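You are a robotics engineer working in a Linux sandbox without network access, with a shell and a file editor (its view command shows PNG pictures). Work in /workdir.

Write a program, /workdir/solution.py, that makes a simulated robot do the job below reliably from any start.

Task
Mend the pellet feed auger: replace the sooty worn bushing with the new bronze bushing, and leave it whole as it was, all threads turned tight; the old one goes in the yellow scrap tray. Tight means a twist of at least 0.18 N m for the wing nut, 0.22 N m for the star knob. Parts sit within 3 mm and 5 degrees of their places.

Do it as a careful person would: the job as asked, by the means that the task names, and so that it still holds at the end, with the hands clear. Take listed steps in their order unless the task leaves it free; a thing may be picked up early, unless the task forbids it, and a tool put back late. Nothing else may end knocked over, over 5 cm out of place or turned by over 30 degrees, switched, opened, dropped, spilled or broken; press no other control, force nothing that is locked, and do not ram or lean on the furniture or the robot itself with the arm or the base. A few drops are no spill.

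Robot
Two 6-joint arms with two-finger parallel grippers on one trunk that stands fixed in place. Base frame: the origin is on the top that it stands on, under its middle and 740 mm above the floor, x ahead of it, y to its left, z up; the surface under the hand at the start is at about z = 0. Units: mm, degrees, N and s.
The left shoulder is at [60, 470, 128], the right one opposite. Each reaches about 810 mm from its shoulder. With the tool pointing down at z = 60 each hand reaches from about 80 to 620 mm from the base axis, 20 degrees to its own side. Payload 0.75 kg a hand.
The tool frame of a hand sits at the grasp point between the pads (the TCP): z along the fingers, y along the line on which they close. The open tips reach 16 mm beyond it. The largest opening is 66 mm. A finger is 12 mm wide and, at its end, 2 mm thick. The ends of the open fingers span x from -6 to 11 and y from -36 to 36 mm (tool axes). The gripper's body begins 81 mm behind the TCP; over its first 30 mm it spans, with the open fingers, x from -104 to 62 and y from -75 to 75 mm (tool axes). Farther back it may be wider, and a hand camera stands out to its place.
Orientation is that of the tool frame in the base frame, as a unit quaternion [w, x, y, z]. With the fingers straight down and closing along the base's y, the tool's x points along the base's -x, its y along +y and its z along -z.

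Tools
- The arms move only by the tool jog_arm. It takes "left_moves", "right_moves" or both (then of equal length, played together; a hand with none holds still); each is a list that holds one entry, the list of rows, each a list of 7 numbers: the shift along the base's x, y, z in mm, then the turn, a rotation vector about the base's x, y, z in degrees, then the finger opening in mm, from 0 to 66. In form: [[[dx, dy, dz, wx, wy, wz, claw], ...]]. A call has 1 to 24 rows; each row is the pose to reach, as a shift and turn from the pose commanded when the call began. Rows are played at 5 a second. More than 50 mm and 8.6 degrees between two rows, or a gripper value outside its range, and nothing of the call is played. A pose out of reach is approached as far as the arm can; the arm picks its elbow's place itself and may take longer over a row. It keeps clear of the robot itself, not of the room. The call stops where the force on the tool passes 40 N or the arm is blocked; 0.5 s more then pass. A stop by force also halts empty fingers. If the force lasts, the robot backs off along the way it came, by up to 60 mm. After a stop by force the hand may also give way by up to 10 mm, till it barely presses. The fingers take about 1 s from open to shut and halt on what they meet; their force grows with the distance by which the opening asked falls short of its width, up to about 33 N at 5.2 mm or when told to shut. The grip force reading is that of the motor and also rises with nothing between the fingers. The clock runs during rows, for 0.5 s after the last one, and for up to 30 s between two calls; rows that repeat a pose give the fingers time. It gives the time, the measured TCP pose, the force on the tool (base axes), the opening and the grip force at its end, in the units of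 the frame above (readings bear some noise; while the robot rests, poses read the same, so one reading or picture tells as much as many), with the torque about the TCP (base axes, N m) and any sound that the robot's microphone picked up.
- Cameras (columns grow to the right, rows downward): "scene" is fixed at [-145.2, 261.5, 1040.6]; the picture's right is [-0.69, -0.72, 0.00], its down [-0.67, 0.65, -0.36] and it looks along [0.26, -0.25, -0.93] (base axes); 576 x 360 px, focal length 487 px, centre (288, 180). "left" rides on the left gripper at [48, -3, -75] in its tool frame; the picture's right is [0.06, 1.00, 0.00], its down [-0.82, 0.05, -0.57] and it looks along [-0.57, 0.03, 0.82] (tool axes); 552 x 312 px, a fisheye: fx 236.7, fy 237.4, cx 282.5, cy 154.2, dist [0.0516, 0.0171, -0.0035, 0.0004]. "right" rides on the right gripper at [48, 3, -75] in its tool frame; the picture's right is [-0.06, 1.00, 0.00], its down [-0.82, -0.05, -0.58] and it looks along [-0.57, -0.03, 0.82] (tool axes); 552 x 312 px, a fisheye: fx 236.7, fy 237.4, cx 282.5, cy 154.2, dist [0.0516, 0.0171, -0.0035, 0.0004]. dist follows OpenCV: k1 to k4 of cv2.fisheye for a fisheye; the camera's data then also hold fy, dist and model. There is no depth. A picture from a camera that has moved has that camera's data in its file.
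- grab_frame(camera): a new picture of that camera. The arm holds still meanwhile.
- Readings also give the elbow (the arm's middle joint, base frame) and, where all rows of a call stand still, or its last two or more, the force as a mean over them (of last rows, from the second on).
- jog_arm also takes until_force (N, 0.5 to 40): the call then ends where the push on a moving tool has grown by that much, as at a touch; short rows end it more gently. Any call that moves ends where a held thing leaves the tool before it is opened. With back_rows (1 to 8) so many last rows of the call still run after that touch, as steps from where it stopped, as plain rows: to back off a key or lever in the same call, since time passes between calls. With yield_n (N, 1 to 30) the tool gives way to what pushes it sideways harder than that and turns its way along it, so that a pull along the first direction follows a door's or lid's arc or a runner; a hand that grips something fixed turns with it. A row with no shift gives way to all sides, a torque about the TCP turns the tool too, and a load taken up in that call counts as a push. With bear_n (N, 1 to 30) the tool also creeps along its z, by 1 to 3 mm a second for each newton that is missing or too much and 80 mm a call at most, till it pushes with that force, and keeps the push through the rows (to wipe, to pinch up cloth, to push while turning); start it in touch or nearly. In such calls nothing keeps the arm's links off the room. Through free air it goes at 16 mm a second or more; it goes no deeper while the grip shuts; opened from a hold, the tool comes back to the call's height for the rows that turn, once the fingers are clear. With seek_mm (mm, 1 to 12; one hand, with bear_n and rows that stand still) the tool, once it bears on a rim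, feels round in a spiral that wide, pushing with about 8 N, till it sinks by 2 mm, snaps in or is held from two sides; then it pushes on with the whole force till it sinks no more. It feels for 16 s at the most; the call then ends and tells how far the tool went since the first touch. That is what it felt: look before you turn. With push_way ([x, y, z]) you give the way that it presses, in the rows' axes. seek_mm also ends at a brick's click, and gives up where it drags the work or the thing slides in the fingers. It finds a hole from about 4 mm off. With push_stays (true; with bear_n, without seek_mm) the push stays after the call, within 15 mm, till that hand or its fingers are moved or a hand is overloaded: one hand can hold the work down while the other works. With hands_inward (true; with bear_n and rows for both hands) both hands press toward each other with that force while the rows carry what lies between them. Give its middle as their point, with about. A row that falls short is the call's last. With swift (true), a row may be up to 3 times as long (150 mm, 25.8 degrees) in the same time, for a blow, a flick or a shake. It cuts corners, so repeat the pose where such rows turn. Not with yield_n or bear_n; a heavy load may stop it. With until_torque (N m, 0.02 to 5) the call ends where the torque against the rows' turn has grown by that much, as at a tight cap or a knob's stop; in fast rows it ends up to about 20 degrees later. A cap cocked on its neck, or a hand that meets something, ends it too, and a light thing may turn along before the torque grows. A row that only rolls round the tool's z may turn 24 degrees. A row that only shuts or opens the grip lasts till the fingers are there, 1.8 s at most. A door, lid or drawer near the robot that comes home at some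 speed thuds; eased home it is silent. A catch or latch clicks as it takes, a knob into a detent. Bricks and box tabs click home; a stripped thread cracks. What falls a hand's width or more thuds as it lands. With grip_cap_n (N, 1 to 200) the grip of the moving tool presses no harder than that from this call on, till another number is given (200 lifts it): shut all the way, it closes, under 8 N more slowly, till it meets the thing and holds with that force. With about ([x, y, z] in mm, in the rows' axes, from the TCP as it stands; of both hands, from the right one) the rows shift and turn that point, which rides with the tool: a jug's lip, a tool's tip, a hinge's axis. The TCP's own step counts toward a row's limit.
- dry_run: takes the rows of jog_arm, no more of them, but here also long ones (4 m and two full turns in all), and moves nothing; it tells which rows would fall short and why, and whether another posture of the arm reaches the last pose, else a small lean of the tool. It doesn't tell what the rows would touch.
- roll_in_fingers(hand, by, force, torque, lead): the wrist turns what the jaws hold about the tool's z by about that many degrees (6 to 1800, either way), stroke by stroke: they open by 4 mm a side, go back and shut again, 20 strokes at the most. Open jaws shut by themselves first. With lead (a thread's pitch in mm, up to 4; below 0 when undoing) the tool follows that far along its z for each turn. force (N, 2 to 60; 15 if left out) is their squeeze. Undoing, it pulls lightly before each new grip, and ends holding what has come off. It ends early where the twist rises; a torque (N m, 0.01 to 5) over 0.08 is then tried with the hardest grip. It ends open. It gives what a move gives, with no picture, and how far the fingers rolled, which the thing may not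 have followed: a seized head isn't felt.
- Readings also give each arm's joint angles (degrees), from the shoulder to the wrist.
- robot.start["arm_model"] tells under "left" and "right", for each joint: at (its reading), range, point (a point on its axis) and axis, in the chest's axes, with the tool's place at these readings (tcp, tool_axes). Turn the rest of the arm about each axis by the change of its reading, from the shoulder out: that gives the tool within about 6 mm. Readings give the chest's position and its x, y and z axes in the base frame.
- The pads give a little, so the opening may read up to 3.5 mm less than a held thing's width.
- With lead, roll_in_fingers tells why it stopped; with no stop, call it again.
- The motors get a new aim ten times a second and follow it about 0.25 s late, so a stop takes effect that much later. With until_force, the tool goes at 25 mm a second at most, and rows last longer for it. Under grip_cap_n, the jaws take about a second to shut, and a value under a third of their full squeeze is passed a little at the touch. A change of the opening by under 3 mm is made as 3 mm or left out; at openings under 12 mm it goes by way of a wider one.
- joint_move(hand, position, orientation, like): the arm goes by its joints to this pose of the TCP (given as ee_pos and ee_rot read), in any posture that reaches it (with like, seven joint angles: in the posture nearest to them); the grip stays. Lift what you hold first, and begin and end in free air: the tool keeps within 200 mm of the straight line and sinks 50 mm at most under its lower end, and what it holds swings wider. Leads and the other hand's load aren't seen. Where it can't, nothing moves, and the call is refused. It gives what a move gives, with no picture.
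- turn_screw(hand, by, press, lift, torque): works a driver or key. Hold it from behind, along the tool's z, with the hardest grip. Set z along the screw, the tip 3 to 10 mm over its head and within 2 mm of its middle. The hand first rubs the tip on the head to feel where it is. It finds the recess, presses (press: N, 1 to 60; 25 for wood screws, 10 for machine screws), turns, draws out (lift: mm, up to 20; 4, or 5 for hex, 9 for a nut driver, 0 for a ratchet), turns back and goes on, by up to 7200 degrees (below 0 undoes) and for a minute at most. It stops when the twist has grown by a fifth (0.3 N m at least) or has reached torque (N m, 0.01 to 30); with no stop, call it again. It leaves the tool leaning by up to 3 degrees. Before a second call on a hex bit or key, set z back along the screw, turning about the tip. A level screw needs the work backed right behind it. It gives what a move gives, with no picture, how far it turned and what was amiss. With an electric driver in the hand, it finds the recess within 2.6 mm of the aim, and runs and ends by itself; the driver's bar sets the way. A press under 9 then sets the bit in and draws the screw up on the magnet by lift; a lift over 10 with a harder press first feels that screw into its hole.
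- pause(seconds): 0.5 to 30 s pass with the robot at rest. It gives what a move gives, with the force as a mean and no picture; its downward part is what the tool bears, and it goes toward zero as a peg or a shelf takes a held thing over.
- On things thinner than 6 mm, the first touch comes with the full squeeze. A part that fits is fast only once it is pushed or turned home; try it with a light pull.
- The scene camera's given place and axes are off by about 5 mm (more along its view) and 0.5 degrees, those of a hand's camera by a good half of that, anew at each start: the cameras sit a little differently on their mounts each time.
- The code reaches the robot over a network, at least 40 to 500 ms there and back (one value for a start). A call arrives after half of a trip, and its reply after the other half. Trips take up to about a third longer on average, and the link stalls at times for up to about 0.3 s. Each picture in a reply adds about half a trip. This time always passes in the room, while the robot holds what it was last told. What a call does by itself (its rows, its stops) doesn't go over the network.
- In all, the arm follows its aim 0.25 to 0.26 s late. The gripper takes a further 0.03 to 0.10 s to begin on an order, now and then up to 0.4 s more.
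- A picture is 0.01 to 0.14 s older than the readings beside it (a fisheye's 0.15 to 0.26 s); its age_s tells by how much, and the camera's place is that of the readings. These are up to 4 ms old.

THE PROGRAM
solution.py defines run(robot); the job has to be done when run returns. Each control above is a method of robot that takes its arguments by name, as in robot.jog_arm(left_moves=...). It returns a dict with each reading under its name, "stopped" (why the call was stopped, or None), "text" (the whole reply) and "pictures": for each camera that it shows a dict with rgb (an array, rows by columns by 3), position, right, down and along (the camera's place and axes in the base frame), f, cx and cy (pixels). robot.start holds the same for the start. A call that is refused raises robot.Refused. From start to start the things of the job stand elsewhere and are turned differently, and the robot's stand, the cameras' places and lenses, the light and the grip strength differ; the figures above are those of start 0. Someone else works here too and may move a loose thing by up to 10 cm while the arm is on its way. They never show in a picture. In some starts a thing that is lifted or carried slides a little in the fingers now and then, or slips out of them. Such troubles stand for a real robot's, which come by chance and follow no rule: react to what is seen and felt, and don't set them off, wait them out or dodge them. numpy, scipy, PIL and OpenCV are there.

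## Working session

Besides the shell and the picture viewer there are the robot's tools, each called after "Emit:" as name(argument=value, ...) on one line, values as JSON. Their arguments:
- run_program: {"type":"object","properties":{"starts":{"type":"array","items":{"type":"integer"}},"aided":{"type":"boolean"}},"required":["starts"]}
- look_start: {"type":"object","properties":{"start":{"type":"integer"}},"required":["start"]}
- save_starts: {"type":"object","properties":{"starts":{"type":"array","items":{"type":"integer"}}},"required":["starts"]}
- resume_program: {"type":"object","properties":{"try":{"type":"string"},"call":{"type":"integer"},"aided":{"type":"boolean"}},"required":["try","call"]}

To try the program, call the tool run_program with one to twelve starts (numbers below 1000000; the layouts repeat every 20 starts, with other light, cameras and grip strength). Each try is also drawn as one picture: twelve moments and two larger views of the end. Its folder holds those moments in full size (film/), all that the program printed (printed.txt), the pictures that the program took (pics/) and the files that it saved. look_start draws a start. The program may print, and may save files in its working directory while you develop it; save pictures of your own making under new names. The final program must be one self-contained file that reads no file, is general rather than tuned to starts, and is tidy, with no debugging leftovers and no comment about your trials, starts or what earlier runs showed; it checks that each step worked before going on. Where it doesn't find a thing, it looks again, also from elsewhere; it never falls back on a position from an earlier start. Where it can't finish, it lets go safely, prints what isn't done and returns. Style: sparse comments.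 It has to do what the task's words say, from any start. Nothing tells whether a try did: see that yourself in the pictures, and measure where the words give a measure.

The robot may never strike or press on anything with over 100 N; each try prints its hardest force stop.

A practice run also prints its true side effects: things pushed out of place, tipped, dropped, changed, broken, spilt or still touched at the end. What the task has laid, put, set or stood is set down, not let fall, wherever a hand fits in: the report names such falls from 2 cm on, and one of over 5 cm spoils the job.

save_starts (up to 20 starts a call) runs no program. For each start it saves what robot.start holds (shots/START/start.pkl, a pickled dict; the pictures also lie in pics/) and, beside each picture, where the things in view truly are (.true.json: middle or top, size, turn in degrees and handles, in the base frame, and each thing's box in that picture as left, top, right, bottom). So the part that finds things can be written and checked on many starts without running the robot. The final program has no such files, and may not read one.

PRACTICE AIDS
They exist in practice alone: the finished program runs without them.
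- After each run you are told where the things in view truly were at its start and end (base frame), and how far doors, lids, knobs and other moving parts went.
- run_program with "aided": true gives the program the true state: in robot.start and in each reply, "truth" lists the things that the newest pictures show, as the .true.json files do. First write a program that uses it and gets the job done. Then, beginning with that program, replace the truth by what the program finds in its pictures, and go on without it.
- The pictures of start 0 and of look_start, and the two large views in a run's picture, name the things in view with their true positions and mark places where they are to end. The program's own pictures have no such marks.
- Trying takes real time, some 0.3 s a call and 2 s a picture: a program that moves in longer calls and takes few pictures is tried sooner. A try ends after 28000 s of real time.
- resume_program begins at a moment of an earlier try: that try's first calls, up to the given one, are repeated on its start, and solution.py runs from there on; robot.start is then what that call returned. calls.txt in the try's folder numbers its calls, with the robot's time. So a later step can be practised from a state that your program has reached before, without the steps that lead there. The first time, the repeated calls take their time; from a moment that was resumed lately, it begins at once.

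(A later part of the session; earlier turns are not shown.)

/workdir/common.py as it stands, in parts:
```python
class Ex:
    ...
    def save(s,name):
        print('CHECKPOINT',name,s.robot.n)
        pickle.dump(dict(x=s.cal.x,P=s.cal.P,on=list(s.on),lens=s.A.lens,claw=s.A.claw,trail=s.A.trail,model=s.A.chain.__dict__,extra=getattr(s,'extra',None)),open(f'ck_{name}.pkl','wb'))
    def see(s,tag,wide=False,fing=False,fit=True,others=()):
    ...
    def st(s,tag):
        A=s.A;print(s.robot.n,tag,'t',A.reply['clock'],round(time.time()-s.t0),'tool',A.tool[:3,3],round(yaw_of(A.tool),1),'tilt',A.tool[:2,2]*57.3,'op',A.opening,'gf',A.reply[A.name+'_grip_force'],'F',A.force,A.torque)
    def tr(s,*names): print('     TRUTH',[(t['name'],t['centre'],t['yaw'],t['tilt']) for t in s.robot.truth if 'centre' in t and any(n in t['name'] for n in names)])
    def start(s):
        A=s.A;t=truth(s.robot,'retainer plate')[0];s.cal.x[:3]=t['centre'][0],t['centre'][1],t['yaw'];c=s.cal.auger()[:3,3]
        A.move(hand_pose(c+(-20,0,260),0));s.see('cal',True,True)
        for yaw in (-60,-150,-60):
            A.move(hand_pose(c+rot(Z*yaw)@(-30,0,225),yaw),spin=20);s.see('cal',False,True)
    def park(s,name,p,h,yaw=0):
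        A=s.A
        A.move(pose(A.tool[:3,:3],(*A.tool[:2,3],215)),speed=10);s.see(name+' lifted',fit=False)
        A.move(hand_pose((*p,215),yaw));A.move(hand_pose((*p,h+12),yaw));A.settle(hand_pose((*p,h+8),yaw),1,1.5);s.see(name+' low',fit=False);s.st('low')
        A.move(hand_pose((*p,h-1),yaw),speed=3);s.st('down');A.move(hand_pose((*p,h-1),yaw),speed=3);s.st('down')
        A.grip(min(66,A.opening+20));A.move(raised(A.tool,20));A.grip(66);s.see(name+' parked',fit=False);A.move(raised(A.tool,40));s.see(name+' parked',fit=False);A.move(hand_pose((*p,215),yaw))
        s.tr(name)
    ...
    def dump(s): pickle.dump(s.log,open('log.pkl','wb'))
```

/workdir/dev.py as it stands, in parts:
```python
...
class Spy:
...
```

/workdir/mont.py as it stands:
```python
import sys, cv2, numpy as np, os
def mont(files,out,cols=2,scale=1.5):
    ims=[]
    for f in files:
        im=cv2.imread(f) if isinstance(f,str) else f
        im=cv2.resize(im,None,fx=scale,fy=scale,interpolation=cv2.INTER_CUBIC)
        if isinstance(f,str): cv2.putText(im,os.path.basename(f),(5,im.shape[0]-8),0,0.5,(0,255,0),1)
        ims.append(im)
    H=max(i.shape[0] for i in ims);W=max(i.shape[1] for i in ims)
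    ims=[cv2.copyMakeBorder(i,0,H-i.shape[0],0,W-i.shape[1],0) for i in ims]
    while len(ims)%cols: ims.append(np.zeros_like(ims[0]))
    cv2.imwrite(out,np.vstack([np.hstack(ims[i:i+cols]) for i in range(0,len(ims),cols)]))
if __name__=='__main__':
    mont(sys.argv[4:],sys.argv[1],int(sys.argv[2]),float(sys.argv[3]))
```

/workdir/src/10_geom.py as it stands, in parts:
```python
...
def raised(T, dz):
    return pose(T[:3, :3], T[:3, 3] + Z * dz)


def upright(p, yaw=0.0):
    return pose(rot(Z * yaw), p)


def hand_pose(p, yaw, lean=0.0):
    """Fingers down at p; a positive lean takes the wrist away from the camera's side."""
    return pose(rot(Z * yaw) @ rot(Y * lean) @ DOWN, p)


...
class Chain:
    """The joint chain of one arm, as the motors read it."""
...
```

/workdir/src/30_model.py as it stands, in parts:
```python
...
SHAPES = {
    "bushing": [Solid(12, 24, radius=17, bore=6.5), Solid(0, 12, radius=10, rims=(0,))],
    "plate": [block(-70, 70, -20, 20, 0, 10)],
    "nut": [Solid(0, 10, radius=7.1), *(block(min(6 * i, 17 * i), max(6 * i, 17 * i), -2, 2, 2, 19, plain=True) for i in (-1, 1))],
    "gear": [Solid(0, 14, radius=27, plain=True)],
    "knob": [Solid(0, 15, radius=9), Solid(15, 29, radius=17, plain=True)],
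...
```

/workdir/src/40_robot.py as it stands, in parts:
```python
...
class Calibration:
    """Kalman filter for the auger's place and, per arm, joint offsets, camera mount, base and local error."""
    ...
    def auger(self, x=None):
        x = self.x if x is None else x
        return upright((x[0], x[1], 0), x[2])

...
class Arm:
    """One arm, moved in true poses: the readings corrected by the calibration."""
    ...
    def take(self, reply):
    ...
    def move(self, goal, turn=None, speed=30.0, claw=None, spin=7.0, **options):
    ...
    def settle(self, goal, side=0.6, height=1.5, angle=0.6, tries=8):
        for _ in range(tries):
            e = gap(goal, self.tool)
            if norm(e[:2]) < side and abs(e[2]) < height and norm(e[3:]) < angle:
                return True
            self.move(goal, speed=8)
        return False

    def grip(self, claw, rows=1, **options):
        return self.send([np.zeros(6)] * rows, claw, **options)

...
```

```bash
cd /workdir; cat src/40_robot.py; cat dev.py common.py exp2.py build.sh show.py
```

```text
class Trouble(Exception):
    pass


class Calibration:
    """Kalman filter for the auger's place and, per arm, joint offsets, camera mount, base and local error."""

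    def __init__(self):
        arm = np.r_[0.6, 0.6, 0.6, 2.5, 2.5, 2.5, [3.0] * 3, [0.35] * 3, [1.5] * 3, [0.4] * 3, [0.1] * 3]
        self.x = np.zeros(3 + 2 * len(arm))
        self.P = np.diag(np.r_[1.0, 1.0, 1.0, arm, arm] ** 2)
        self.first = {"left": 3, "right": 3 + len(arm)}
        self.local_spread = arm[15:] ** 2

    def auger(self, x=None):
        x = self.x if x is None else x
        return upright((x[0], x[1], 0), x[2])

    def age(self, hand, distance):
        """The local error fades as the hand moves on."""
        i = np.arange(15, 21) + self.first[hand]
        keep = np.exp(-distance / 150)
        self.x[i] *= keep
        self.P[i] *= keep
        self.P[:, i] *= keep
        self.P[i, i] += (1 - keep ** 2) * self.local_spread + self.local_spread * 0.05

    def observe(self, predict, fit):
        """predict(x) gives a camera pose; fit(pose, covariance) gives its correction and covariance, or None."""
        T = predict(self.x)
        H = np.array([gap(predict(self.x + 0.01 * unit), T) * 100 for unit in np.eye(len(self.x))]).T
        S = H @ self.P @ H.T + np.diag([0.1] * 3 + [0.03] * 3) ** 2
        found = fit(T, S)
        if found is None:
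            return False
        d, spread = found
        K = self.P @ H.T @ np.linalg.inv(S)
        step = K @ d
        self.x = self.x + step
        self.x = self.x + K @ (H @ step - gap(predict(self.x), T))
        self.P = self.P - K @ (S - spread) @ K.T
        return True


class Arm:
    """One arm, moved in true poses: the readings corrected by the calibration."""

    SWING = 76.3  # beyond this the shoulder meets the robot's own body
    SLACK = np.array([0.3, 0.8, 0.6, 0.25, 0.4, 0.3])  # how far each joint trails its command

    def __init__(self, robot, name, calibration):
        self.robot, self.name, self.cal = robot, name, calibration
        start = robot.start
        self.chain = Chain(start["arm_model"][name], np.array(start["chest position"]))
        self.chain.limits[0] = -self.SWING, self.SWING
        self.shoulder = self.chain.points[1]
        self.take(start)
        self.lens = inv(self.read) @ View(start["pictures"][name]).read
        self.claw = 66.0
        self.trail = np.zeros(6)
        self.last_look = self.read

    def take(self, reply):
        self.reply = reply
        w, x, y, z = reply[self.name + "_ee_rot"]
        self.read = pose(Rotation.from_quat([x, y, z, w]).as_matrix(), reply[self.name + "_ee_pos"])
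        self.q = np.array(reply[self.name + "_joint angles"])[self.chain.live]
        self.opening = reply[self.name + "_opening"]
        self.force = np.array(reply[self.name + "_force"])
        self.torque = np.array(reply[self.name + "_torque"])
        return reply

    def errors(self, x=None):
        first = self.cal.first[self.name]
        return (self.cal.x if x is None else x)[first:first + 21]

    def corrected(self, read, q, x=None):
        e = self.errors(x)
        T = self.chain.forward(q + e[:6])[0] @ inv(self.chain.forward(q)[0]) @ read
        return nudge(T, e[15:] + np.r_[e[12:15], 0, 0, 0])

    def mount(self, x=None):
        return nudge(self.lens, self.errors(x)[6:12])

    @property
    def tool(self):
        return self.corrected(self.read, self.q)

    def joints(self, goal, q):
        """The joint readings that put the true tool at the goal, or None."""
        e = self.errors()
        q = self.chain.solve(nudge(goal, -e[15:] - np.r_[e[12:15], 0, 0, 0]), q + e[:6])
        return None if q is None else q - e[:6]

    def send(self, rows, claw=None, **options):
        claws = np.broadcast_to(self.claw if claw is None else claw, len(rows))
        moves = [[float(v) for v in (*row, c)] for row, c in zip(rows, claws)]
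        before = self.q
        self.take(self.robot.jog_arm(**{self.name + "_moves": [moves]}, **options))
        self.claw = float(claws[-1])
        self.trail = np.where(np.abs(self.q - before) > 0.3, np.sign(self.q - before), self.trail)
        return self.reply

    def follow(self, goals, claw=None, **options):
        """Plays true poses as rows, with each joint led by its slack in the way that it goes."""
        start, q, trail, rows = self.chain.forward(self.q)[0], self.q, self.trail, []
        origin = self.joints(self.tool, self.q)
        for goal in goals:
            new = self.joints(goal, q)
            if new is None:
                raise Trouble("a pose is out of reach")
            new = new + self.q - origin
            trail = np.where(np.abs(new - q) > 0.05, np.sign(new - q), trail)
            q = new
            rows.append(gap(self.chain.forward(q + (trail - self.trail) * self.SLACK * 0.5)[0], start))
        reply = self.send(rows, claw, **options)
        self.trail = trail
        return reply

    def line(self, goal, turn=None, speed=30.0, spin=7.0):
        """True poses from here to the goal; turn is the roll about the vertical on the way."""
        here = self.tool
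        turn = wrap(yaw_of(goal) - yaw_of(here)) if turn is None else turn
        rest = rotvec(rot(-Z * turn) @ goal[:3, :3] @ here[:3, :3].T)
        shift = goal[:3, 3] - here[:3, 3]
        n = int(np.ceil(max(1, norm(shift) / speed, abs(turn) / spin + norm(rest) / 7)))
        return [pose(rot(Z * turn * t) @ rot(rest * t) @ here[:3, :3], here[:3, 3] + shift * t) for t in np.arange(1, n + 1) / n]

    def move(self, goal, turn=None, speed=30.0, claw=None, spin=7.0, **options):
        path = self.line(goal, turn, speed, spin)
        if spin > 7.5:
            options["swift"] = True
        for part in np.array_split(np.arange(len(path)), -(-len(path) // 23)):
            reply = self.follow([path[i] for i in part], claw, **options)
            if reply["stopped"]:
                break
        return reply

    def settle(self, goal, side=0.6, height=1.5, angle=0.6, tries=8):
        for _ in range(tries):
            e = gap(goal, self.tool)
            if norm(e[:2]) < side and abs(e[2]) < height and norm(e[3:]) < angle:
                return True
            self.move(goal, speed=8)
        return False

    def grip(self, claw, rows=1, **options):
        return self.send([np.zeros(6)] * rows, claw, **options)

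    def look(self):
        view = View(self.robot.grab_frame(camera=self.name)["pictures"][self.name])
        view.hand, view.q, view.opening = view.read @ inv(self.lens), self.q, self.opening
        moved = gap(view.hand, self.last_look)
        self.cal.age(self.name, norm(moved[:3]) + norm(moved[3:]))
        self.last_look = view.hand
        self.place(view)
        return view

    def camera(self, view, x=None):
        return self.corrected(view.hand, view.q, x) @ self.mount(x)

    def place(self, view):
        view.pose = self.camera(view)
        view.tool = view.pose @ inv(self.mount())
        view.mask_fingers(self.mount(), view.opening)

    def fit_fingers(self, view):
        """Finds the camera's true place on the hand from the outline of the open fingers."""
        points, along = [], []
        for side in (-1, 1):
            for a, b, t in FINGER_EDGES:
                a, b = ((np.array(v) + Y * view.opening / 2) * (1, side, 1) for v in (a, b))
                points.append(a + t[:, None] * (b - a))
                along.append(np.tile(-side * (b - a) / norm(b - a), (len(t), 1)))
        edges = np.vstack(points), np.vstack(along)

        def fit(T, S):
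            d, spread, share, _ = fit_edges(view, lambda _: edges, lambda d: nudge(T, d), S,
                                            (20, 20, 14, 10, 6, 4, 3, 2, 2), 0.6, rising=True)
            return (d, spread + np.diag([0.15] * 3 + [0.0] * 3) ** 2) if share > 0.6 else None

        ok = self.cal.observe(self.mount, fit)
        self.place(view)
        return ok

    def fit_auger(self, view, shape, others=(), wide=False):
        """Corrects the calibration by the auger's edges; others are (solids, pose in the auger's frame)."""
        def edges(camera):
            return seen_edges(view, shape, camera, others, 2.5)

        def fit(T, S):
            start = T
            for reach in (32, 6) if wide else ():
                P, along = edges(start)
                if len(P) < 60:
                    return None
                uv, normal, _ = view.project_edges(P, along, start)
                middle = np.median(uv, 0)
                turn = np.cross(view.rays(middle + view.best_shift(uv, normal, reach)), view.rays(middle))
                start = start @ pose(rot(np.degrees(turn)))
            reaches = (9, 9, 7, 7, 5, 5, 4, 3, 3, 2, 2, 2) if wide else (4, 3, 3, 2, 2)
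            d, spread, view.share, view.count = fit_edges(view, edges, lambda d: nudge(start, d), S, reaches)
            return (gap(nudge(start, d), T), spread) if view.share > 0.55 and view.count > 60 else None

        view.share = view.count = 0
        ok = self.cal.observe(lambda x: inv(self.cal.auger(x)) @ self.camera(view, x), fit)
        self.place(view)
        return ok


# ---- dev helpers
import pickle, time, os
np.set_printoptions(precision=2, suppress=True, linewidth=200)
class Spy:
    def __init__(s, robot): s._r = robot; s.start = robot.start; s.Refused = robot.Refused; s.n = 0; s.truth = robot.start.get('truth'); s.pics = []
    def __getattr__(s, k):
        f = getattr(s._r, k)
        def g(**a):
            r = f(**a); s.n += 1
            if 'truth' in r: s.truth = r['truth']
            ex = [x for x in r['text'].split('\n') if not x.startswith(('left_', 'right_', 'chest', 'clock', 'left joints', 'right joints', 'taken'))]
            if ex or r['stopped']: print('   #%d %s' % (s.n, k), r['stopped'], ex)
            return r
        return g
def truth(robot, name):
    return [t for t in robot.truth if t['name'] == name]
class Ex:
    def __init__(s,robot,hand='left'):
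        s.robot=Spy(robot);s.cal=Calibration();s.A=Arm(s.robot,hand,s.cal);s.log=[];s.t0=time.time()
        s.on={'plate':(SHAPES['plate'],upright((0,0,106))),'gear':(SHAPES['gear'],upright((0,0,136))),'knob':(SHAPES['knob'],upright((0,0,150))),
        'n1':(SHAPES['nut'],upright((55,0,116))),'n2':(SHAPES['nut'],upright((-55,0,116))),'bush':(SHAPES['bushing'],upright((0,0,82)))}
    def save(s,name):
        print('CHECKPOINT',name,s.robot.n)
        pickle.dump(dict(x=s.cal.x,P=s.cal.P,on=list(s.on),lens=s.A.lens,claw=s.A.claw,trail=s.A.trail,model=s.A.chain.__dict__,extra=getattr(s,'extra',None)),open(f'ck_{name}.pkl','wb'))
    def see(s,tag,wide=False,fing=False,fit=True,others=()):
        A=s.A;v=A.look()
        f=A.fit_fingers(v) if fing else None
        b=v.tool
        shape=HOUSING+([block(-70,70,-20,20,106,116)] if 'plate' in s.on else [])
        ok=A.fit_auger(v,shape,[o for k,o in s.on.items() if k!='plate']+list(others),wide) if fit else None
        print(s.robot.n,'pic',len(s.log),tag,f,ok,fit and (round(v.share,2),v.count),'corr',gap(v.tool,b),'tool',v.tool[:3,3],'op',A.opening)
        s.log.append(dict(tag=tag,rgb=v.rgb,f=v.f,c=v.c,k=v.k,pose=v.pose,tool=v.tool,op=A.opening,truth=s.robot.truth,auger=s.cal.auger()))
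        return v
    def st(s,tag):
        A=s.A;print(s.robot.n,tag,'t',A.reply['clock'],round(time.time()-s.t0),'tool',A.tool[:3,3],round(yaw_of(A.tool),1),'tilt',A.tool[:2,2]*57.3,'op',A.opening,'gf',A.reply[A.name+'_grip_force'],'F',A.force,A.torque)
    def tr(s,*names): print('     TRUTH',[(t['name'],t['centre'],t['yaw'],t['tilt']) for t in s.robot.truth if 'centre' in t and any(n in t['name'] for n in names)])
    def start(s):
        A=s.A;t=truth(s.robot,'retainer plate')[0];s.cal.x[:3]=t['centre'][0],t['centre'][1],t['yaw'];c=s.cal.auger()[:3,3]
        A.move(hand_pose(c+(-20,0,260),0));s.see('cal',True,True)
        for yaw in (-60,-150,-60):
            A.move(hand_pose(c+rot(Z*yaw)@(-30,0,225),yaw),spin=20);s.see('cal',False,True)
    def park(s,name,p,h,yaw=0):
        A=s.A
        A.move(pose(A.tool[:3,:3],(*A.tool[:2,3],215)),speed=10);s.see(name+' lifted',fit=False)
        A.move(hand_pose((*p,215),yaw));A.move(hand_pose((*p,h+12),yaw));A.settle(hand_pose((*p,h+8),yaw),1,1.5);s.see(name+' low',fit=False);s.st('low')
        A.move(hand_pose((*p,h-1),yaw),speed=3);s.st('down');A.move(hand_pose((*p,h-1),yaw),speed=3);s.st('down')
        A.grip(min(66,A.opening+20));A.move(raised(A.tool,20));A.grip(66);s.see(name+' parked',fit=False);A.move(raised(A.tool,40));s.see(name+' parked',fit=False);A.move(hand_pose((*p,215),yaw))
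        s.tr(name)
    def unscrew(s,name,p,z,pitch,y0,stroke,wide):
        A=s.A;g=hand_pose((*p,z),y0)
        A.move(pose(A.tool[:3,:3],(*p,215)));A.move(raised(g,25),turn=y0-yaw_of(A.tool),claw=wide,spin=20);s.see('above '+name);A.move(g,speed=8);A.settle(g)
        for k in range(30):
            z1=z+pitch*stroke/360
            A.grip(0);a=A.tool[2,3]
            if k==0: s.st('shut');s.see('shut')
            A.move(hand_pose((*p,z1),y0+stroke),turn=stroke,spin=20);s.st('turned');b=A.tool[2,3]
            A.send([np.r_[0,0,4,0,0,0],np.r_[0,0,8,0,0,0],np.r_[0,0,8,0,0,0]]);s.st('pulled');c=A.tool[2,3]
            print('stroke',k,'dz',round(b-a,1),round(c-b,1));s.tr(name)
            if c-b>3.5: break
            A.send([np.r_[0,0,-8,0,0,0]]);A.grip(wide);z=z1
            A.move(hand_pose((*p,z),y0),turn=-stroke,spin=22);A.settle(hand_pose((*p,z),y0),1.5,1.5,1.5)
    def dump(s): pickle.dump(s.log,open('log.pkl','wb'))
def run(robot):
    s=Ex(robot);A=s.A
    try:
        s.start();G=s.cal.auger();c=G[:3,3]
        s.unscrew('knob',c[:2],182,1.25,-210,300,48);del s.on['knob']
        s.park('knob',(200,300),32,-60)
        s.save('knob')
        g=hand_pose(c+(0,0,152),-30);A.move(hand_pose(c+(0,0,215),-30),claw=66);A.move(raised(g,25));s.see('above gear');A.move(g,speed=8);A.settle(g);A.grip(0);s.st('gear');s.see('gear')
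        del s.on['gear'];s.park('gear',(270,330),16,-30);s.save('gear')
        for k,u,p in (('n1',55,(150,260)),('n2',-55,(150,340))):
            s.unscrew('nut',carry(G,(u,0,0))[:2],135.5,1.0,-90,180,48);del s.on[k]
            s.park('nut',p,19.5,-30);s.save(k)
    finally: s.dump()
#!/bin/bash
cd /workdir; cat src/*.py "$@" > solution.py; python3 -m py_compile solution.py && wc -l solution.py
import sys,pickle,cv2,numpy as np
from mont import mont
L=pickle.load(open(sys.argv[1]+'/log.pkl','rb'))
idx=[int(i) for i in sys.argv[2].split(',')] if len(sys.argv)>2 and sys.argv[2]!='all' else range(len(L))
sc=float(sys.argv[3]) if len(sys.argv)>3 else 1.5
cols=int(sys.argv[4]) if len(sys.argv)>4 else 4
out=[]
for i in idx:
    im=L[i]['rgb'][:230,140:425,::-1].copy();cv2.putText(im,f"{i} {L[i]['tag']}",(3,224),0,.4,(0,255,0),1);out.append(im)
mont(out,'/tmp/a.png',cols,sc)
```

```bash
cd /workdir; grep -v 'stops so far' runs/009_start3/printed.txt | tail -n +150 | cut -c1-220 | tail -n 40; grep -n 'stops so far' runs/009_start3/printed.txt | head -3 | cut -c1-400; ls runs/009_start3; python3 show.py runs/009_start3 5,6,7,8,9,11,12,13,14,15,17,18,19,20,21,22 1.4 4
```

```text
350 pulled t 450.6 246 tool [284.46 165.31 139.95] 89.6 tilt [-1.53  1.83] op 12.0 gf 33.2 F [ -3.1   4.9 -16.2] [-0.36 -0.49 -0.03]
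stroke 5 dz 0.6 0.2
     TRUTH [('wing nut', [285.0, 165.0, 129.0], -114.0, 0), ('wing nut', [153.0, 261.0, 10.0], -52.0, 0)]
357 turned t 460.5 251 tool [284.48 165.51 138.81] 89.3 tilt [-1.59  2.41] op 12.0 gf 33.3 F [-3.8  4.5 -5.3] [-0.44 -0.32 -0.03]
358 pulled t 461.6 252 tool [284.58 165.52 138.97] 89.7 tilt [-1.74  2.74] op 12.0 gf 33.3 F [ -0.4   1.7 -18.1] [-0.53 -0.48  0.  ]
stroke 6 dz 0.5 0.2
     TRUTH [('wing nut', [285.0, 165.0, 129.0], 66.0, 0), ('wing nut', [153.0, 261.0, 10.0], -52.0, 0)]
365 turned t 471.4 258 tool [284.4  165.52 139.27] 89.3 tilt [-1.41  2.74] op 12.0 gf 33.5 F [ -1.4   4.6 -11.8] [-0.42 -0.41 -0.05]
366 pulled t 472.6 259 tool [284.22 165.33 140.05] 89.5 tilt [-1.88  3.39] op 12.0 gf 33.4 F [ -0.7   2.2 -23. ] [-0.58 -0.42 -0.02]
stroke 7 dz 0.8 0.8
     TRUTH [('wing nut', [285.0, 165.0, 130.0], -114.0, 0), ('wing nut', [153.0, 261.0, 10.0], -52.0, 0)]
373 turned t 482.4 265 tool [284.37 165.42 139.79] 89.6 tilt [-1.6   2.25] op 12.0 gf 32.6 F [-1.9  0.3 -7.5] [-0.44 -0.37 -0.03]
374 pulled t 483.5 266 tool [284.38 165.31 140.06] 89.8 tilt [-1.99  2.66] op 12.0 gf 33.2 F [  0.8  -1.4 -20.3] [-0.57 -0.56 -0.02]
stroke 8 dz 0.2 0.3
     TRUTH [('wing nut', [285.0, 165.0, 130.0], 67.0, 0), ('wing nut', [153.0, 261.0, 10.0], -52.0, 0)]
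381 turned t 493.5 272 tool [284.18 165.38 140.42] 89.6 tilt [-1.29  1.75] op 12.0 gf 33.0 F [ 0.   0.3 -8.6] [-0.46 -0.36 -0.05]
382 pulled t 494.6 273 tool [284.17 165.29 140.78] 90.1 tilt [-1.6   2.08] op 12.0 gf 33.2 F [  0.   -0.8 -19.6] [-0.56 -0.43  0.  ]
stroke 9 dz 0.7 0.4
     TRUTH [('wing nut', [285.0, 165.0, 131.0], -113.0, 0), ('wing nut', [153.0, 261.0, 10.0], -52.0, 0)]
389 turned t 504.4 279 tool [284.37 165.52 140.37] 89.7 tilt [-1.75  2.73] op 12.0 gf 33.4 F [ -1.3   1.9 -11.1] [-0.41 -0.42 -0.09]
390 pulled t 505.6 279 tool [284.6  165.42 142.13] 89.9 tilt [-1.98  3.15] op 12.0 gf 33.2 F [ -0.4   1.1 -29.7] [-0.48 -0.49 -0.02]
stroke 10 dz 0.9 1.8
     TRUTH [('wing nut', [285.0, 165.0, 131.0], 66.0, 0), ('wing nut', [153.0, 261.0, 10.0], -52.0, 0)]
397 turned t 515.8 286 tool [284.1  165.71 140.88] 89.3 tilt [-1.33  2.82] op 12.0 gf 32.5 F [ -1.3  -0.3 -20.5] [-0.42 -0.45 -0.06]
398 pulled t 516.9 287 tool [284.51 165.56 142.74] 89.5 tilt [-1.72  3.23] op 12.0 gf 32.8 F [  0.4  -1.  -29.9] [-0.5  -0.49 -0.06]
stroke 11 dz 0.8 1.9
     TRUTH [('wing nut', [285.0, 165.0, 132.0], -114.0, 0), ('wing nut', [153.0, 261.0, 10.0], -52.0, 0)]
405 turned t 526.7 292 tool [283.16 166.1  150.08] 89.8 tilt [-0.72  1.18] op 12.0 gf 33.0 F [-4.1  7.7 -2.3] [-0.14 -0.2  -0.02]
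406 pulled t 527.9 293 tool [283.29 165.81 156.33] 90.1 tilt [-0.95  1.43] op 12.0 gf 33.0 F [-3.3  4.2 -4.4] [-0.18 -0.21 -0.03]
stroke 12 dz 9.3 6.2
     TRUTH [('wing nut', [284.0, 166.0, 147.0], 66.0, 2), ('wing nut', [153.0, 261.0, 10.0], -52.0, 0)]
408 pic 24 nut lifted None None False corr [0. 0. 0. 0. 0. 0.] tool [284.62 164.29 207.99] op 12.0
416 pic 25 nut low None None False corr [0. 0. 0. 0. 0. 0.] tool [148.71 339.91  26.49] op 12.0
416 low t 539.9 301 tool [149.   340.15  26.55] -30.3 tilt [-0.1  0. ] op 12.0 gf 33.2 F [-3.2  4.   0.6] [0.27 0.18 0.05]
417 down t 541.1 302 tool [151.26 339.58  19.72] -29.7 tilt [ 0.1  -0.07] op 12.0 gf 32.5 F [-1.7  0.1  7.6] [ 0.25  0.18 -0.01]
418 down t 541.9 303 tool [151.28 339.49  19.62] -29.8 tilt [ 0.11 -0.07] op 12.0 gf 32.9 F [ 1.5  0.6 11.8] [0.27 0.19 0.09]
422 pic 26 nut parked None None False corr [0. 0. 0. 0. 0. 0.] tool [148.94 339.2   39.17] op 66.1
424 pic 27 nut parked None None False corr [0. 0. 0. 0. 0. 0.] tool [149.35 338.23  76.94] op 66.1
     TRUTH [('wing nut', [155.0, 340.0, 10.0], -53.0, 0), ('wing nut', [153.0, 261.0, 10.0], -52.0, 0)]
CHECKPOINT n2 425
56:   #118 jog_arm stopped in row 2 (left hand): the force on the tool passed its limit at 40 N (the readings are from after the stop); the commanded pose is now the measured one ['stops so far: 1, the hardest at 40 N', 'stopped in row 2 (left hand): the force on the tool passed its limit at 40 N (the readings are from after the stop); the commanded pose is now the measured one']
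58:   #119 jog_arm None ['stops so far: 1, the hardest at 40 N']
59:   #120 jog_arm None ['stops so far: 1, the hardest at 40 N']
calls.txt
ck_gear.pkl
ck_knob.pkl
ck_n1.pkl
ck_n2.pkl
film
film.png
log.pkl
pics
printed.txt
solution.py
```

View /tmp/a.png

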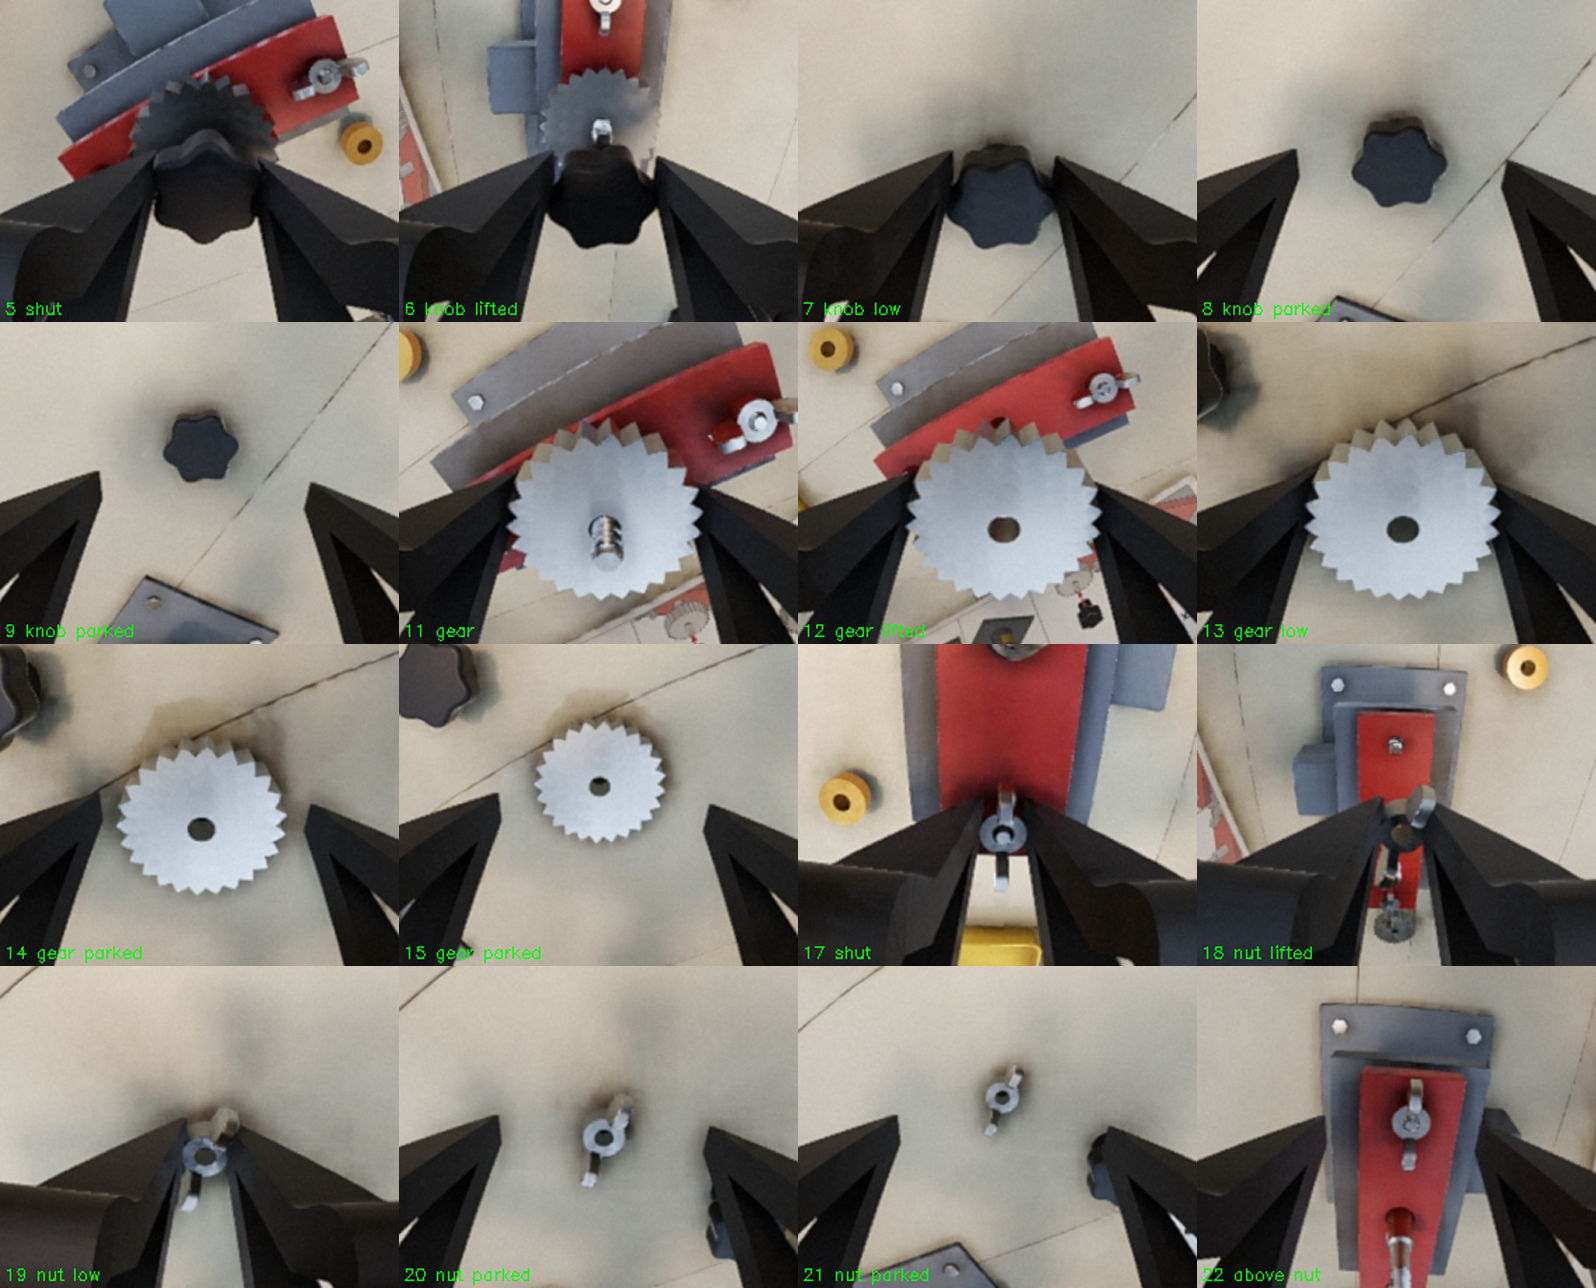

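```bash
cd /workdir; python3 - <<'E'
import pickle,cv2,numpy as np
from mont import mont
L=pickle.load(open('runs/009_start3/log.pkl','rb'))
out=[]
def crop(i,x,y,r=30):
    im=L[i]['rgb'][y-r:y+r,x-r:x+r,::-1].copy();im=cv2.resize(im,(400,400),interpolation=cv2.INTER_CUBIC);cv2.putText(im,f"{i} {L[i]['tag']}",(3,390),0,.6,(0,255,0),1);out.append(im)
crop(11,287,155);crop(12,287,148);crop(13,287,148);crop(14,284,132);crop(15,283,102);crop(22,285,200);crop(16,283,40);crop(24,283,100,60)
mont(out,'/tmp/a.png',4,1)
E
cat start0/pics/000_scene.true.json 2>/dev/null | head -50; python3 -c "
import json;[print(t) for t in json.load(open('/workdir/shots/3/pics/000_scene.true.json'))]" 2>/dev/null | cut -c1-400
```

```text
time_s
things
```

View /tmp/a.png

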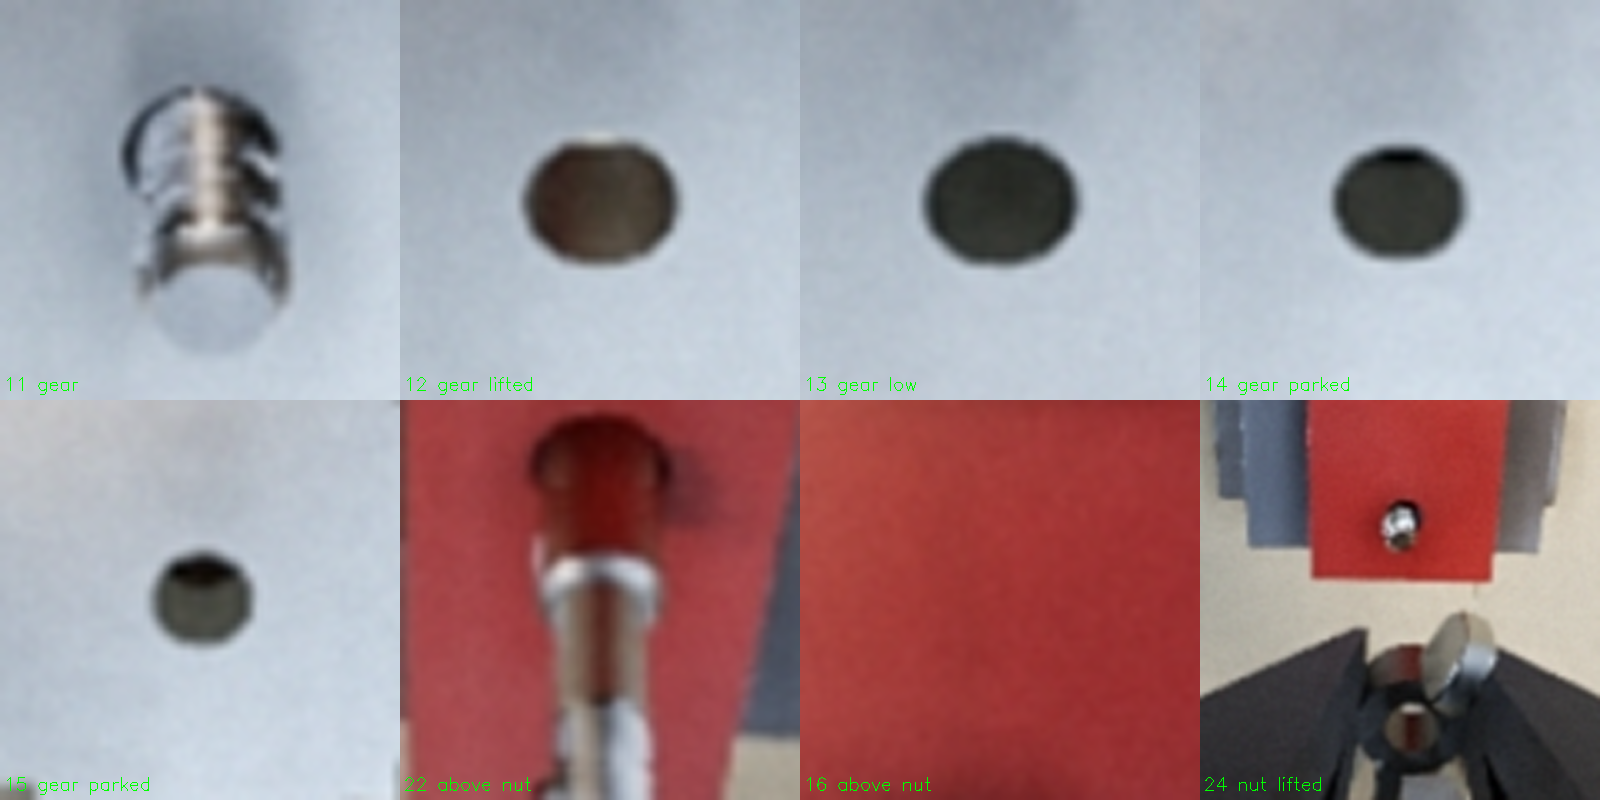

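```bash
cd /workdir; python3 - <<'E'
import json
for t in json.load(open('/workdir/shots/3/pics/000_scene.true.json'))['things']: print({k:v for k,v in t.items() if k!='box'})
import pickle
s=pickle.load(open('shots/3/start.pkl','rb'));print(s.keys());print(s['arm_model']['left'])
E
sed -i "s/'right joints', 'taken'))/'right joints', 'taken', 'stops so far'))/" dev.py
cat > mkck.py <<'E'
import sys,base64,zlib
open('/workdir/ck.py','w').write('import base64,zlib\nCK=zlib.decompress(base64.b64decode(%r))\n'%base64.b64encode(zlib.compress(open(sys.argv[1],'rb').read())))
E
cat >> common.py <<'E'
def resume(robot,hand='left'):
    c=pickle.loads(CK);s=Ex.__new__(Ex);s.robot=Spy(robot);s.cal=Calibration();s.cal.x=c['x'];s.cal.P=c['P'];s.log=[];s.t0=time.time()
    A=s.A=Arm.__new__(Arm);A.robot=s.robot;A.name=hand;A.cal=s.cal;A.chain=Chain.__new__(Chain);A.chain.__dict__=c['model'];A.lens=c['lens'];A.claw=c['claw'];A.trail=c['trail'];A.take(robot.start);A.last_look=A.read
    on={'plate':(SHAPES['plate'],upright((0,0,106))),'gear':(SHAPES['gear'],upright((0,0,136))),'knob':(SHAPES['knob'],upright((0,0,150))),
        'n1':(SHAPES['nut'],upright((55,0,116))),'n2':(SHAPES['nut'],upright((-55,0,116))),'bush':(SHAPES['bushing'],upright((0,0,82)))}
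    s.all=on;s.on={k:on[k] for k in c['on']};s.extra=c['extra'];return s
E
cat > exp3.py <<'E'
def run(robot):
    s=resume(robot);A=s.A;print(list(robot.start.keys()))
    try:
        G=s.cal.auger();c=G[:3,3]
        g=hand_pose(c+(0,0,121),-90);A.move(hand_pose(c+(0,0,215),-90),claw=66);s.see('high');A.move(raised(g,35));s.see('above plate');A.move(g,speed=8);A.settle(g);A.grip(0);s.st('plate');s.see('plate')
        for k in range(3):
            A.move(raised(g,20*k+20),speed=5);s.st('lift');s.tr('plate')
        del s.on['plate'];s.park('plate',(380,280),17,-90);s.save('plate')
        for yaw in (-30,-90,-150):
            A.move(hand_pose(c+(0,0,185),yaw),claw=66,spin=20);s.see('bare')
        A.move(hand_pose(c+(0,0,150),-90));s.see('bare')
        g=hand_pose(c+(0,0,113),-90);A.move(g,speed=8);A.settle(g);A.grip(0);s.st('bush');s.see('bush')
        for k in range(4):
            A.move(raised(g,20*k+20),speed=5);s.st('lift');s.tr('worn')
        del s.on['bush'];s.park('worn',(220,220),31,-30)
        for yaw in (-30,-90,-150):
            A.move(hand_pose(c+(0,0,185),yaw),claw=66,spin=20);s.see('bare')
        A.move(hand_pose(c+(0,0,140),-90));s.see('bare');A.move(hand_pose(c+(0,0,215),-90));s.save('bush')
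    finally: s.dump()
E
python3 mkck.py runs/009_start3/ck_n2.pkl; ./build.sh dev.py ck.py common.py exp3.py; tail -3 runs/009_start3/calls.txt
```

```text
{'name': 'new bronze bushing', 'centre': [182.0, 14.0, 12.0], 'size': [34.0, 34.0, 24.0], 'yaw': 159.0, 'tilt': 0, 'foot_top_z': [0.0, 24.0]}
{'name': 'retainer plate', 'centre': [285.0, 110.0, 111.0], 'size': [140.0, 40.0, 10.0], 'yaw': -90.0, 'tilt': 0, 'foot_top_z': [106.0, 116.0]}
{'name': 'drive gear', 'centre': [285.0, 110.0, 143.0], 'size': [54.0, 54.0, 14.0], 'yaw': -90.0, 'tilt': 0, 'foot_top_z': [136.0, 150.0]}
{'name': 'wing nut', 'centre': [285.0, 165.0, 126.0], 'size': [34.0, 14.0, 19.0], 'yaw': -90.0, 'tilt': 0, 'foot_top_z': [116.0, 135.0]}
{'name': 'wing nut', 'centre': [285.0, 55.0, 126.0], 'size': [34.0, 14.0, 19.0], 'yaw': -90.0, 'tilt': 0, 'foot_top_z': [116.0, 135.0]}
{'name': 'star knob', 'centre': [285.0, 110.0, 164.0], 'size': [34.0, 31.0, 29.0], 'yaw': -90.0, 'tilt': 0, 'foot_top_z': [150.0, 179.0]}
{'name': 'sooty worn bushing', 'centre': [285.0, 110.0, 94.0], 'size': [34.0, 34.0, 24.0], 'yaw': -90.0, 'tilt': 0, 'foot_top_z': [82.0, 106.0]}
{'name': 'yellow scrap tray inside', 'top': [280.0, -180.0, 4.0], 'size': [120.0, 90.0], 'yaw': -90.0}
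{'name': 'yellow scrap tray', 'centre': [280.0, -180.0, 13.0], 'size': [130.0, 100.0, 25.0], 'yaw': -90.0, 'tilt': 0, 'foot_top_z': [0.0, 25.0]}
{'name': 'leaflet', 'centre': [567.0, 61.0, 133.0], 'size': [420.0, 193.0, 265.0], 'yaw': -80.0, 'tilt': 0, 'foot_top_z': [0.0, 265.0]}
dict_keys(['stopped', 'text', 'clock', 'left_ee_pos', 'left_ee_rot', 'left_force', 'left_torque', 'left_opening', 'left_grip_force', 'left_joint angles', 'left_elbow', 'right_ee_pos', 'right_ee_rot', 'right_force', 'right_torque', 'right_opening', 'right_grip_force', 'right_joint angles', 'right_elbow', 'chest position', 'chest axes', 'pictures', 'arm_model'])
{'at': [59.81, 13.53, 0.0, 52.33, 0.05, 114.93, 59.54], 'range': [[-175.0, 175.0], [-104.0, 70.0], [0.0, 0.0], [2.0, 178.0], [-175.0, 175.0], [-105.0, 126.0], [-175.0, 175.0]], 'point': [[60.0, 470.0, -48.0], [60.0, 470.0, 0.0], [60.0, 470.0, 0.0], [124.4, 359.3, 277.8], [216.2, 201.5, 359.6], [262.0, 122.6, 400.5], [261.2, 123.9, 295.7]], 'axis': [[0.0, 0.0, -1.0], [0.8644, 0.5028, 0.0], [0.0, 0.0, 0.0], [0.8644, 0.5028, 0.0], [-0.4588, 0.7888, -0.4089], [0.8646, 0.5025, -0.0009], [0.0077, -0.0115, 0.9999]], 'slides': [False, False, False, False, False, False, False], 'tcp': [260.6, 124.9, 200.7], 'tool_axes': [[-1.0, 0.0044, 0.0069], [0.0044, 0.9999, 0.0115], [-0.0069, 0.0115, -0.9999]]}
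628 solution.py
423 546.1 s jog_arm
424 546.3 s grab_frame
425 547.9 s jog_arm
```

Emit:
resume_program(try="009_start3", call=425, aided=true)

```text
start 3: the program ran to its end; ended at 619 s after 71 calls; force stops 1, the hardest at 40 N; side effects: none; picture: runs/010_start3/film.png
truly, at the start (base frame, mm): new bronze bushing middle [182.0, 14.0, 12.0], turned 159.0 degrees; retainer plate middle [285.0, 110.0, 111.0], turned -90.0 degrees; drive gear middle [285.0, 110.0, 143.0], turned -90.0 degrees; wing nut middle [285.0, 165.0, 126.0], turned -90.0 degrees; wing nut middle [285.0, 55.0, 126.0], turned -90.0 degrees; star knob middle [285.0, 110.0, 164.0], turned -90.0 degrees; sooty worn bushing middle [285.0, 110.0, 94.0], turned -90.0 degrees; yellow scrap tray inside top [280.0, -180.0, 4.0], turned -90.0 degrees; yellow scrap tray middle [280.0, -180.0, 13.0], turned -90.0 degrees; leaflet middle [567.0, 61.0, 133.0], turned -80.0 degrees
truly, at the end (base frame, mm): new bronze bushing middle [182.0, 14.0, 12.0], turned 159.0 degrees; retainer plate middle [383.0, 277.0, 5.0], turned -90.0 degrees; drive gear middle [274.0, 328.0, 7.0], turned -90.0 degrees; wing nut middle [155.0, 340.0, 10.0], turned -53.0 degrees; wing nut middle [153.0, 261.0, 10.0], turned -52.0 degrees; star knob middle [204.0, 296.0, 15.0], turned 160.0 degrees; sooty worn bushing middle [222.0, 221.0, 12.0], turned -30.0 degrees; yellow scrap tray inside top [280.0, -180.0, 4.0], turned -90.0 degrees; leaflet middle [567.0, 61.0, 133.0], turned -80.0 degrees; yellow scrap tray middle [280.0, -180.0, 13.0], turned -90.0 degrees
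 0.19 -0.27 -0.46  0.04 -0.05  0.11] tool [284.59 111.3  181.81] op 65.8
37 pic 10 bare None False (0.53, 249) corr [0. 0. 0. 0. 0. 0.] tool [282.07 112.64 154.93] op 65.8
41 bush t 589.1 27 tool [284.53 111.11 112.91] -89.8 tilt [-0.04  0.18] op 33.0 gf 32.5 F [-0.5  0.8  2.2] [0.14 0.08 0.01]
42 pic 11 bush None True (0.93, 110) corr [ 0.36 -0.34 -0.7   0.01 -0.   -0.11] tool [283.99 111.24 112.  ] op 33.0
43 lift t 590.9 29 tool [284.66 110.77 125.83] -90.0 tilt [-0.34  0.68] op 33.0 gf 32.9 F [ 1.6 -2.7 -6.6] [-0.21 -0.24 -0.02]
     TRUTH [('sooty worn bushing', [285.0, 110.0, 107.0], -90.0, 1)]
44 lift t 592.6 30 tool [284.86 110.47 153.5 ] -89.9 tilt [ 0.22 -0.05] op 33.0 gf 33.5 F [ 0.5 -0.9 -5.6] [-0.21 -0.19 -0.02]
     TRUTH [('sooty worn bushing', [285.0, 110.0, 135.0], -90.0, 0)]
45 lift t 594.0 31 tool [284.63 109.58 172.91] -89.9 tilt [-0.02 -0.29] op 33.0 gf 33.2 F [ 0.6 -1.5 -5.8] [-0.17 -0.21  0.01]
     TRUTH [('sooty worn bushing', [285.0, 109.0, 154.0], -90.0, 0)]
46 lift t 595.6 32 tool [283.58 110.16 192.69] -90.2 tilt [-0.09 -0.04] op 33.0 gf 33.3 F [ 1.2 -0.5 -6.4] [-0.28 -0.08  0.01]
     TRUTH [('sooty worn bushing', [284.0, 109.0, 174.0], -90.0, 0)]
48 pic 12 worn lifted None None False corr [0. 0. 0. 0. 0. 0.] tool [282.86 110.37 215.6 ] op 33.0
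53 pic 13 worn low None None False corr [0. 0. 0. 0. 0. 0.] tool [218.8  219.61  39.48] op 33.0
53 low t 602.8 38 tool [219.27 219.54  39.46] -30.2 tilt [-0.13  0.13] op 33.0 gf 33.5 F [-3.6  5.6 -1.2] [-0.32 -0.11  0.02]
54 down t 604.3 38 tool [219.65 220.26  31.02] -30.1 tilt [ 0.13 -0.19] op 33.0 gf 32.6 F [-2.3 -0.1  9.3] [0.34 0.23 0.02]
55 down t 605.0 39 tool [219.84 220.18  30.95] -29.7 tilt [ 0.06 -0.05] op 33.0 gf 33.1 F [-5.7  6.7  5.9] [-0.16 -0.01  0.05]
59 pic 14 worn parked None None False corr [0. 0. 0. 0. 0. 0.] tool [220.37 220.6   50.06] op 66.1
61 pic 15 worn parked None None False corr [0. 0. 0. 0. 0. 0.] tool [220.34 220.6   89.61] op 66.1
     TRUTH [('sooty worn bushing', [222.0, 221.0, 12.0], -30.0, 0)]
64 pic 16 bare None True (0.63, 356) corr [-1.15  0.3  -0.34  0.04  0.21 -0.08] tool [282.38 116.51 183.96] op 66.1
66 pic 17 bare None True (0.77, 286) corr [ 1.02  0.35 -0.35  0.03 -0.18 -0.02] tool [285.08 107.81 186.  ] op 66.1
68 pic 18 bare None True (0.88, 278) corr [ 0.18 -0.09 -0.19  0.01 -0.03  0.07] tool [284.58 108.47 182.31] op 66.1
70 pic 19 bare None False (0.49, 240) corr [0. 0. 0. 0. 0. 0.] tool [284.16 113.11 143.12] op 66.1
CHECKPOINT bush 71
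```

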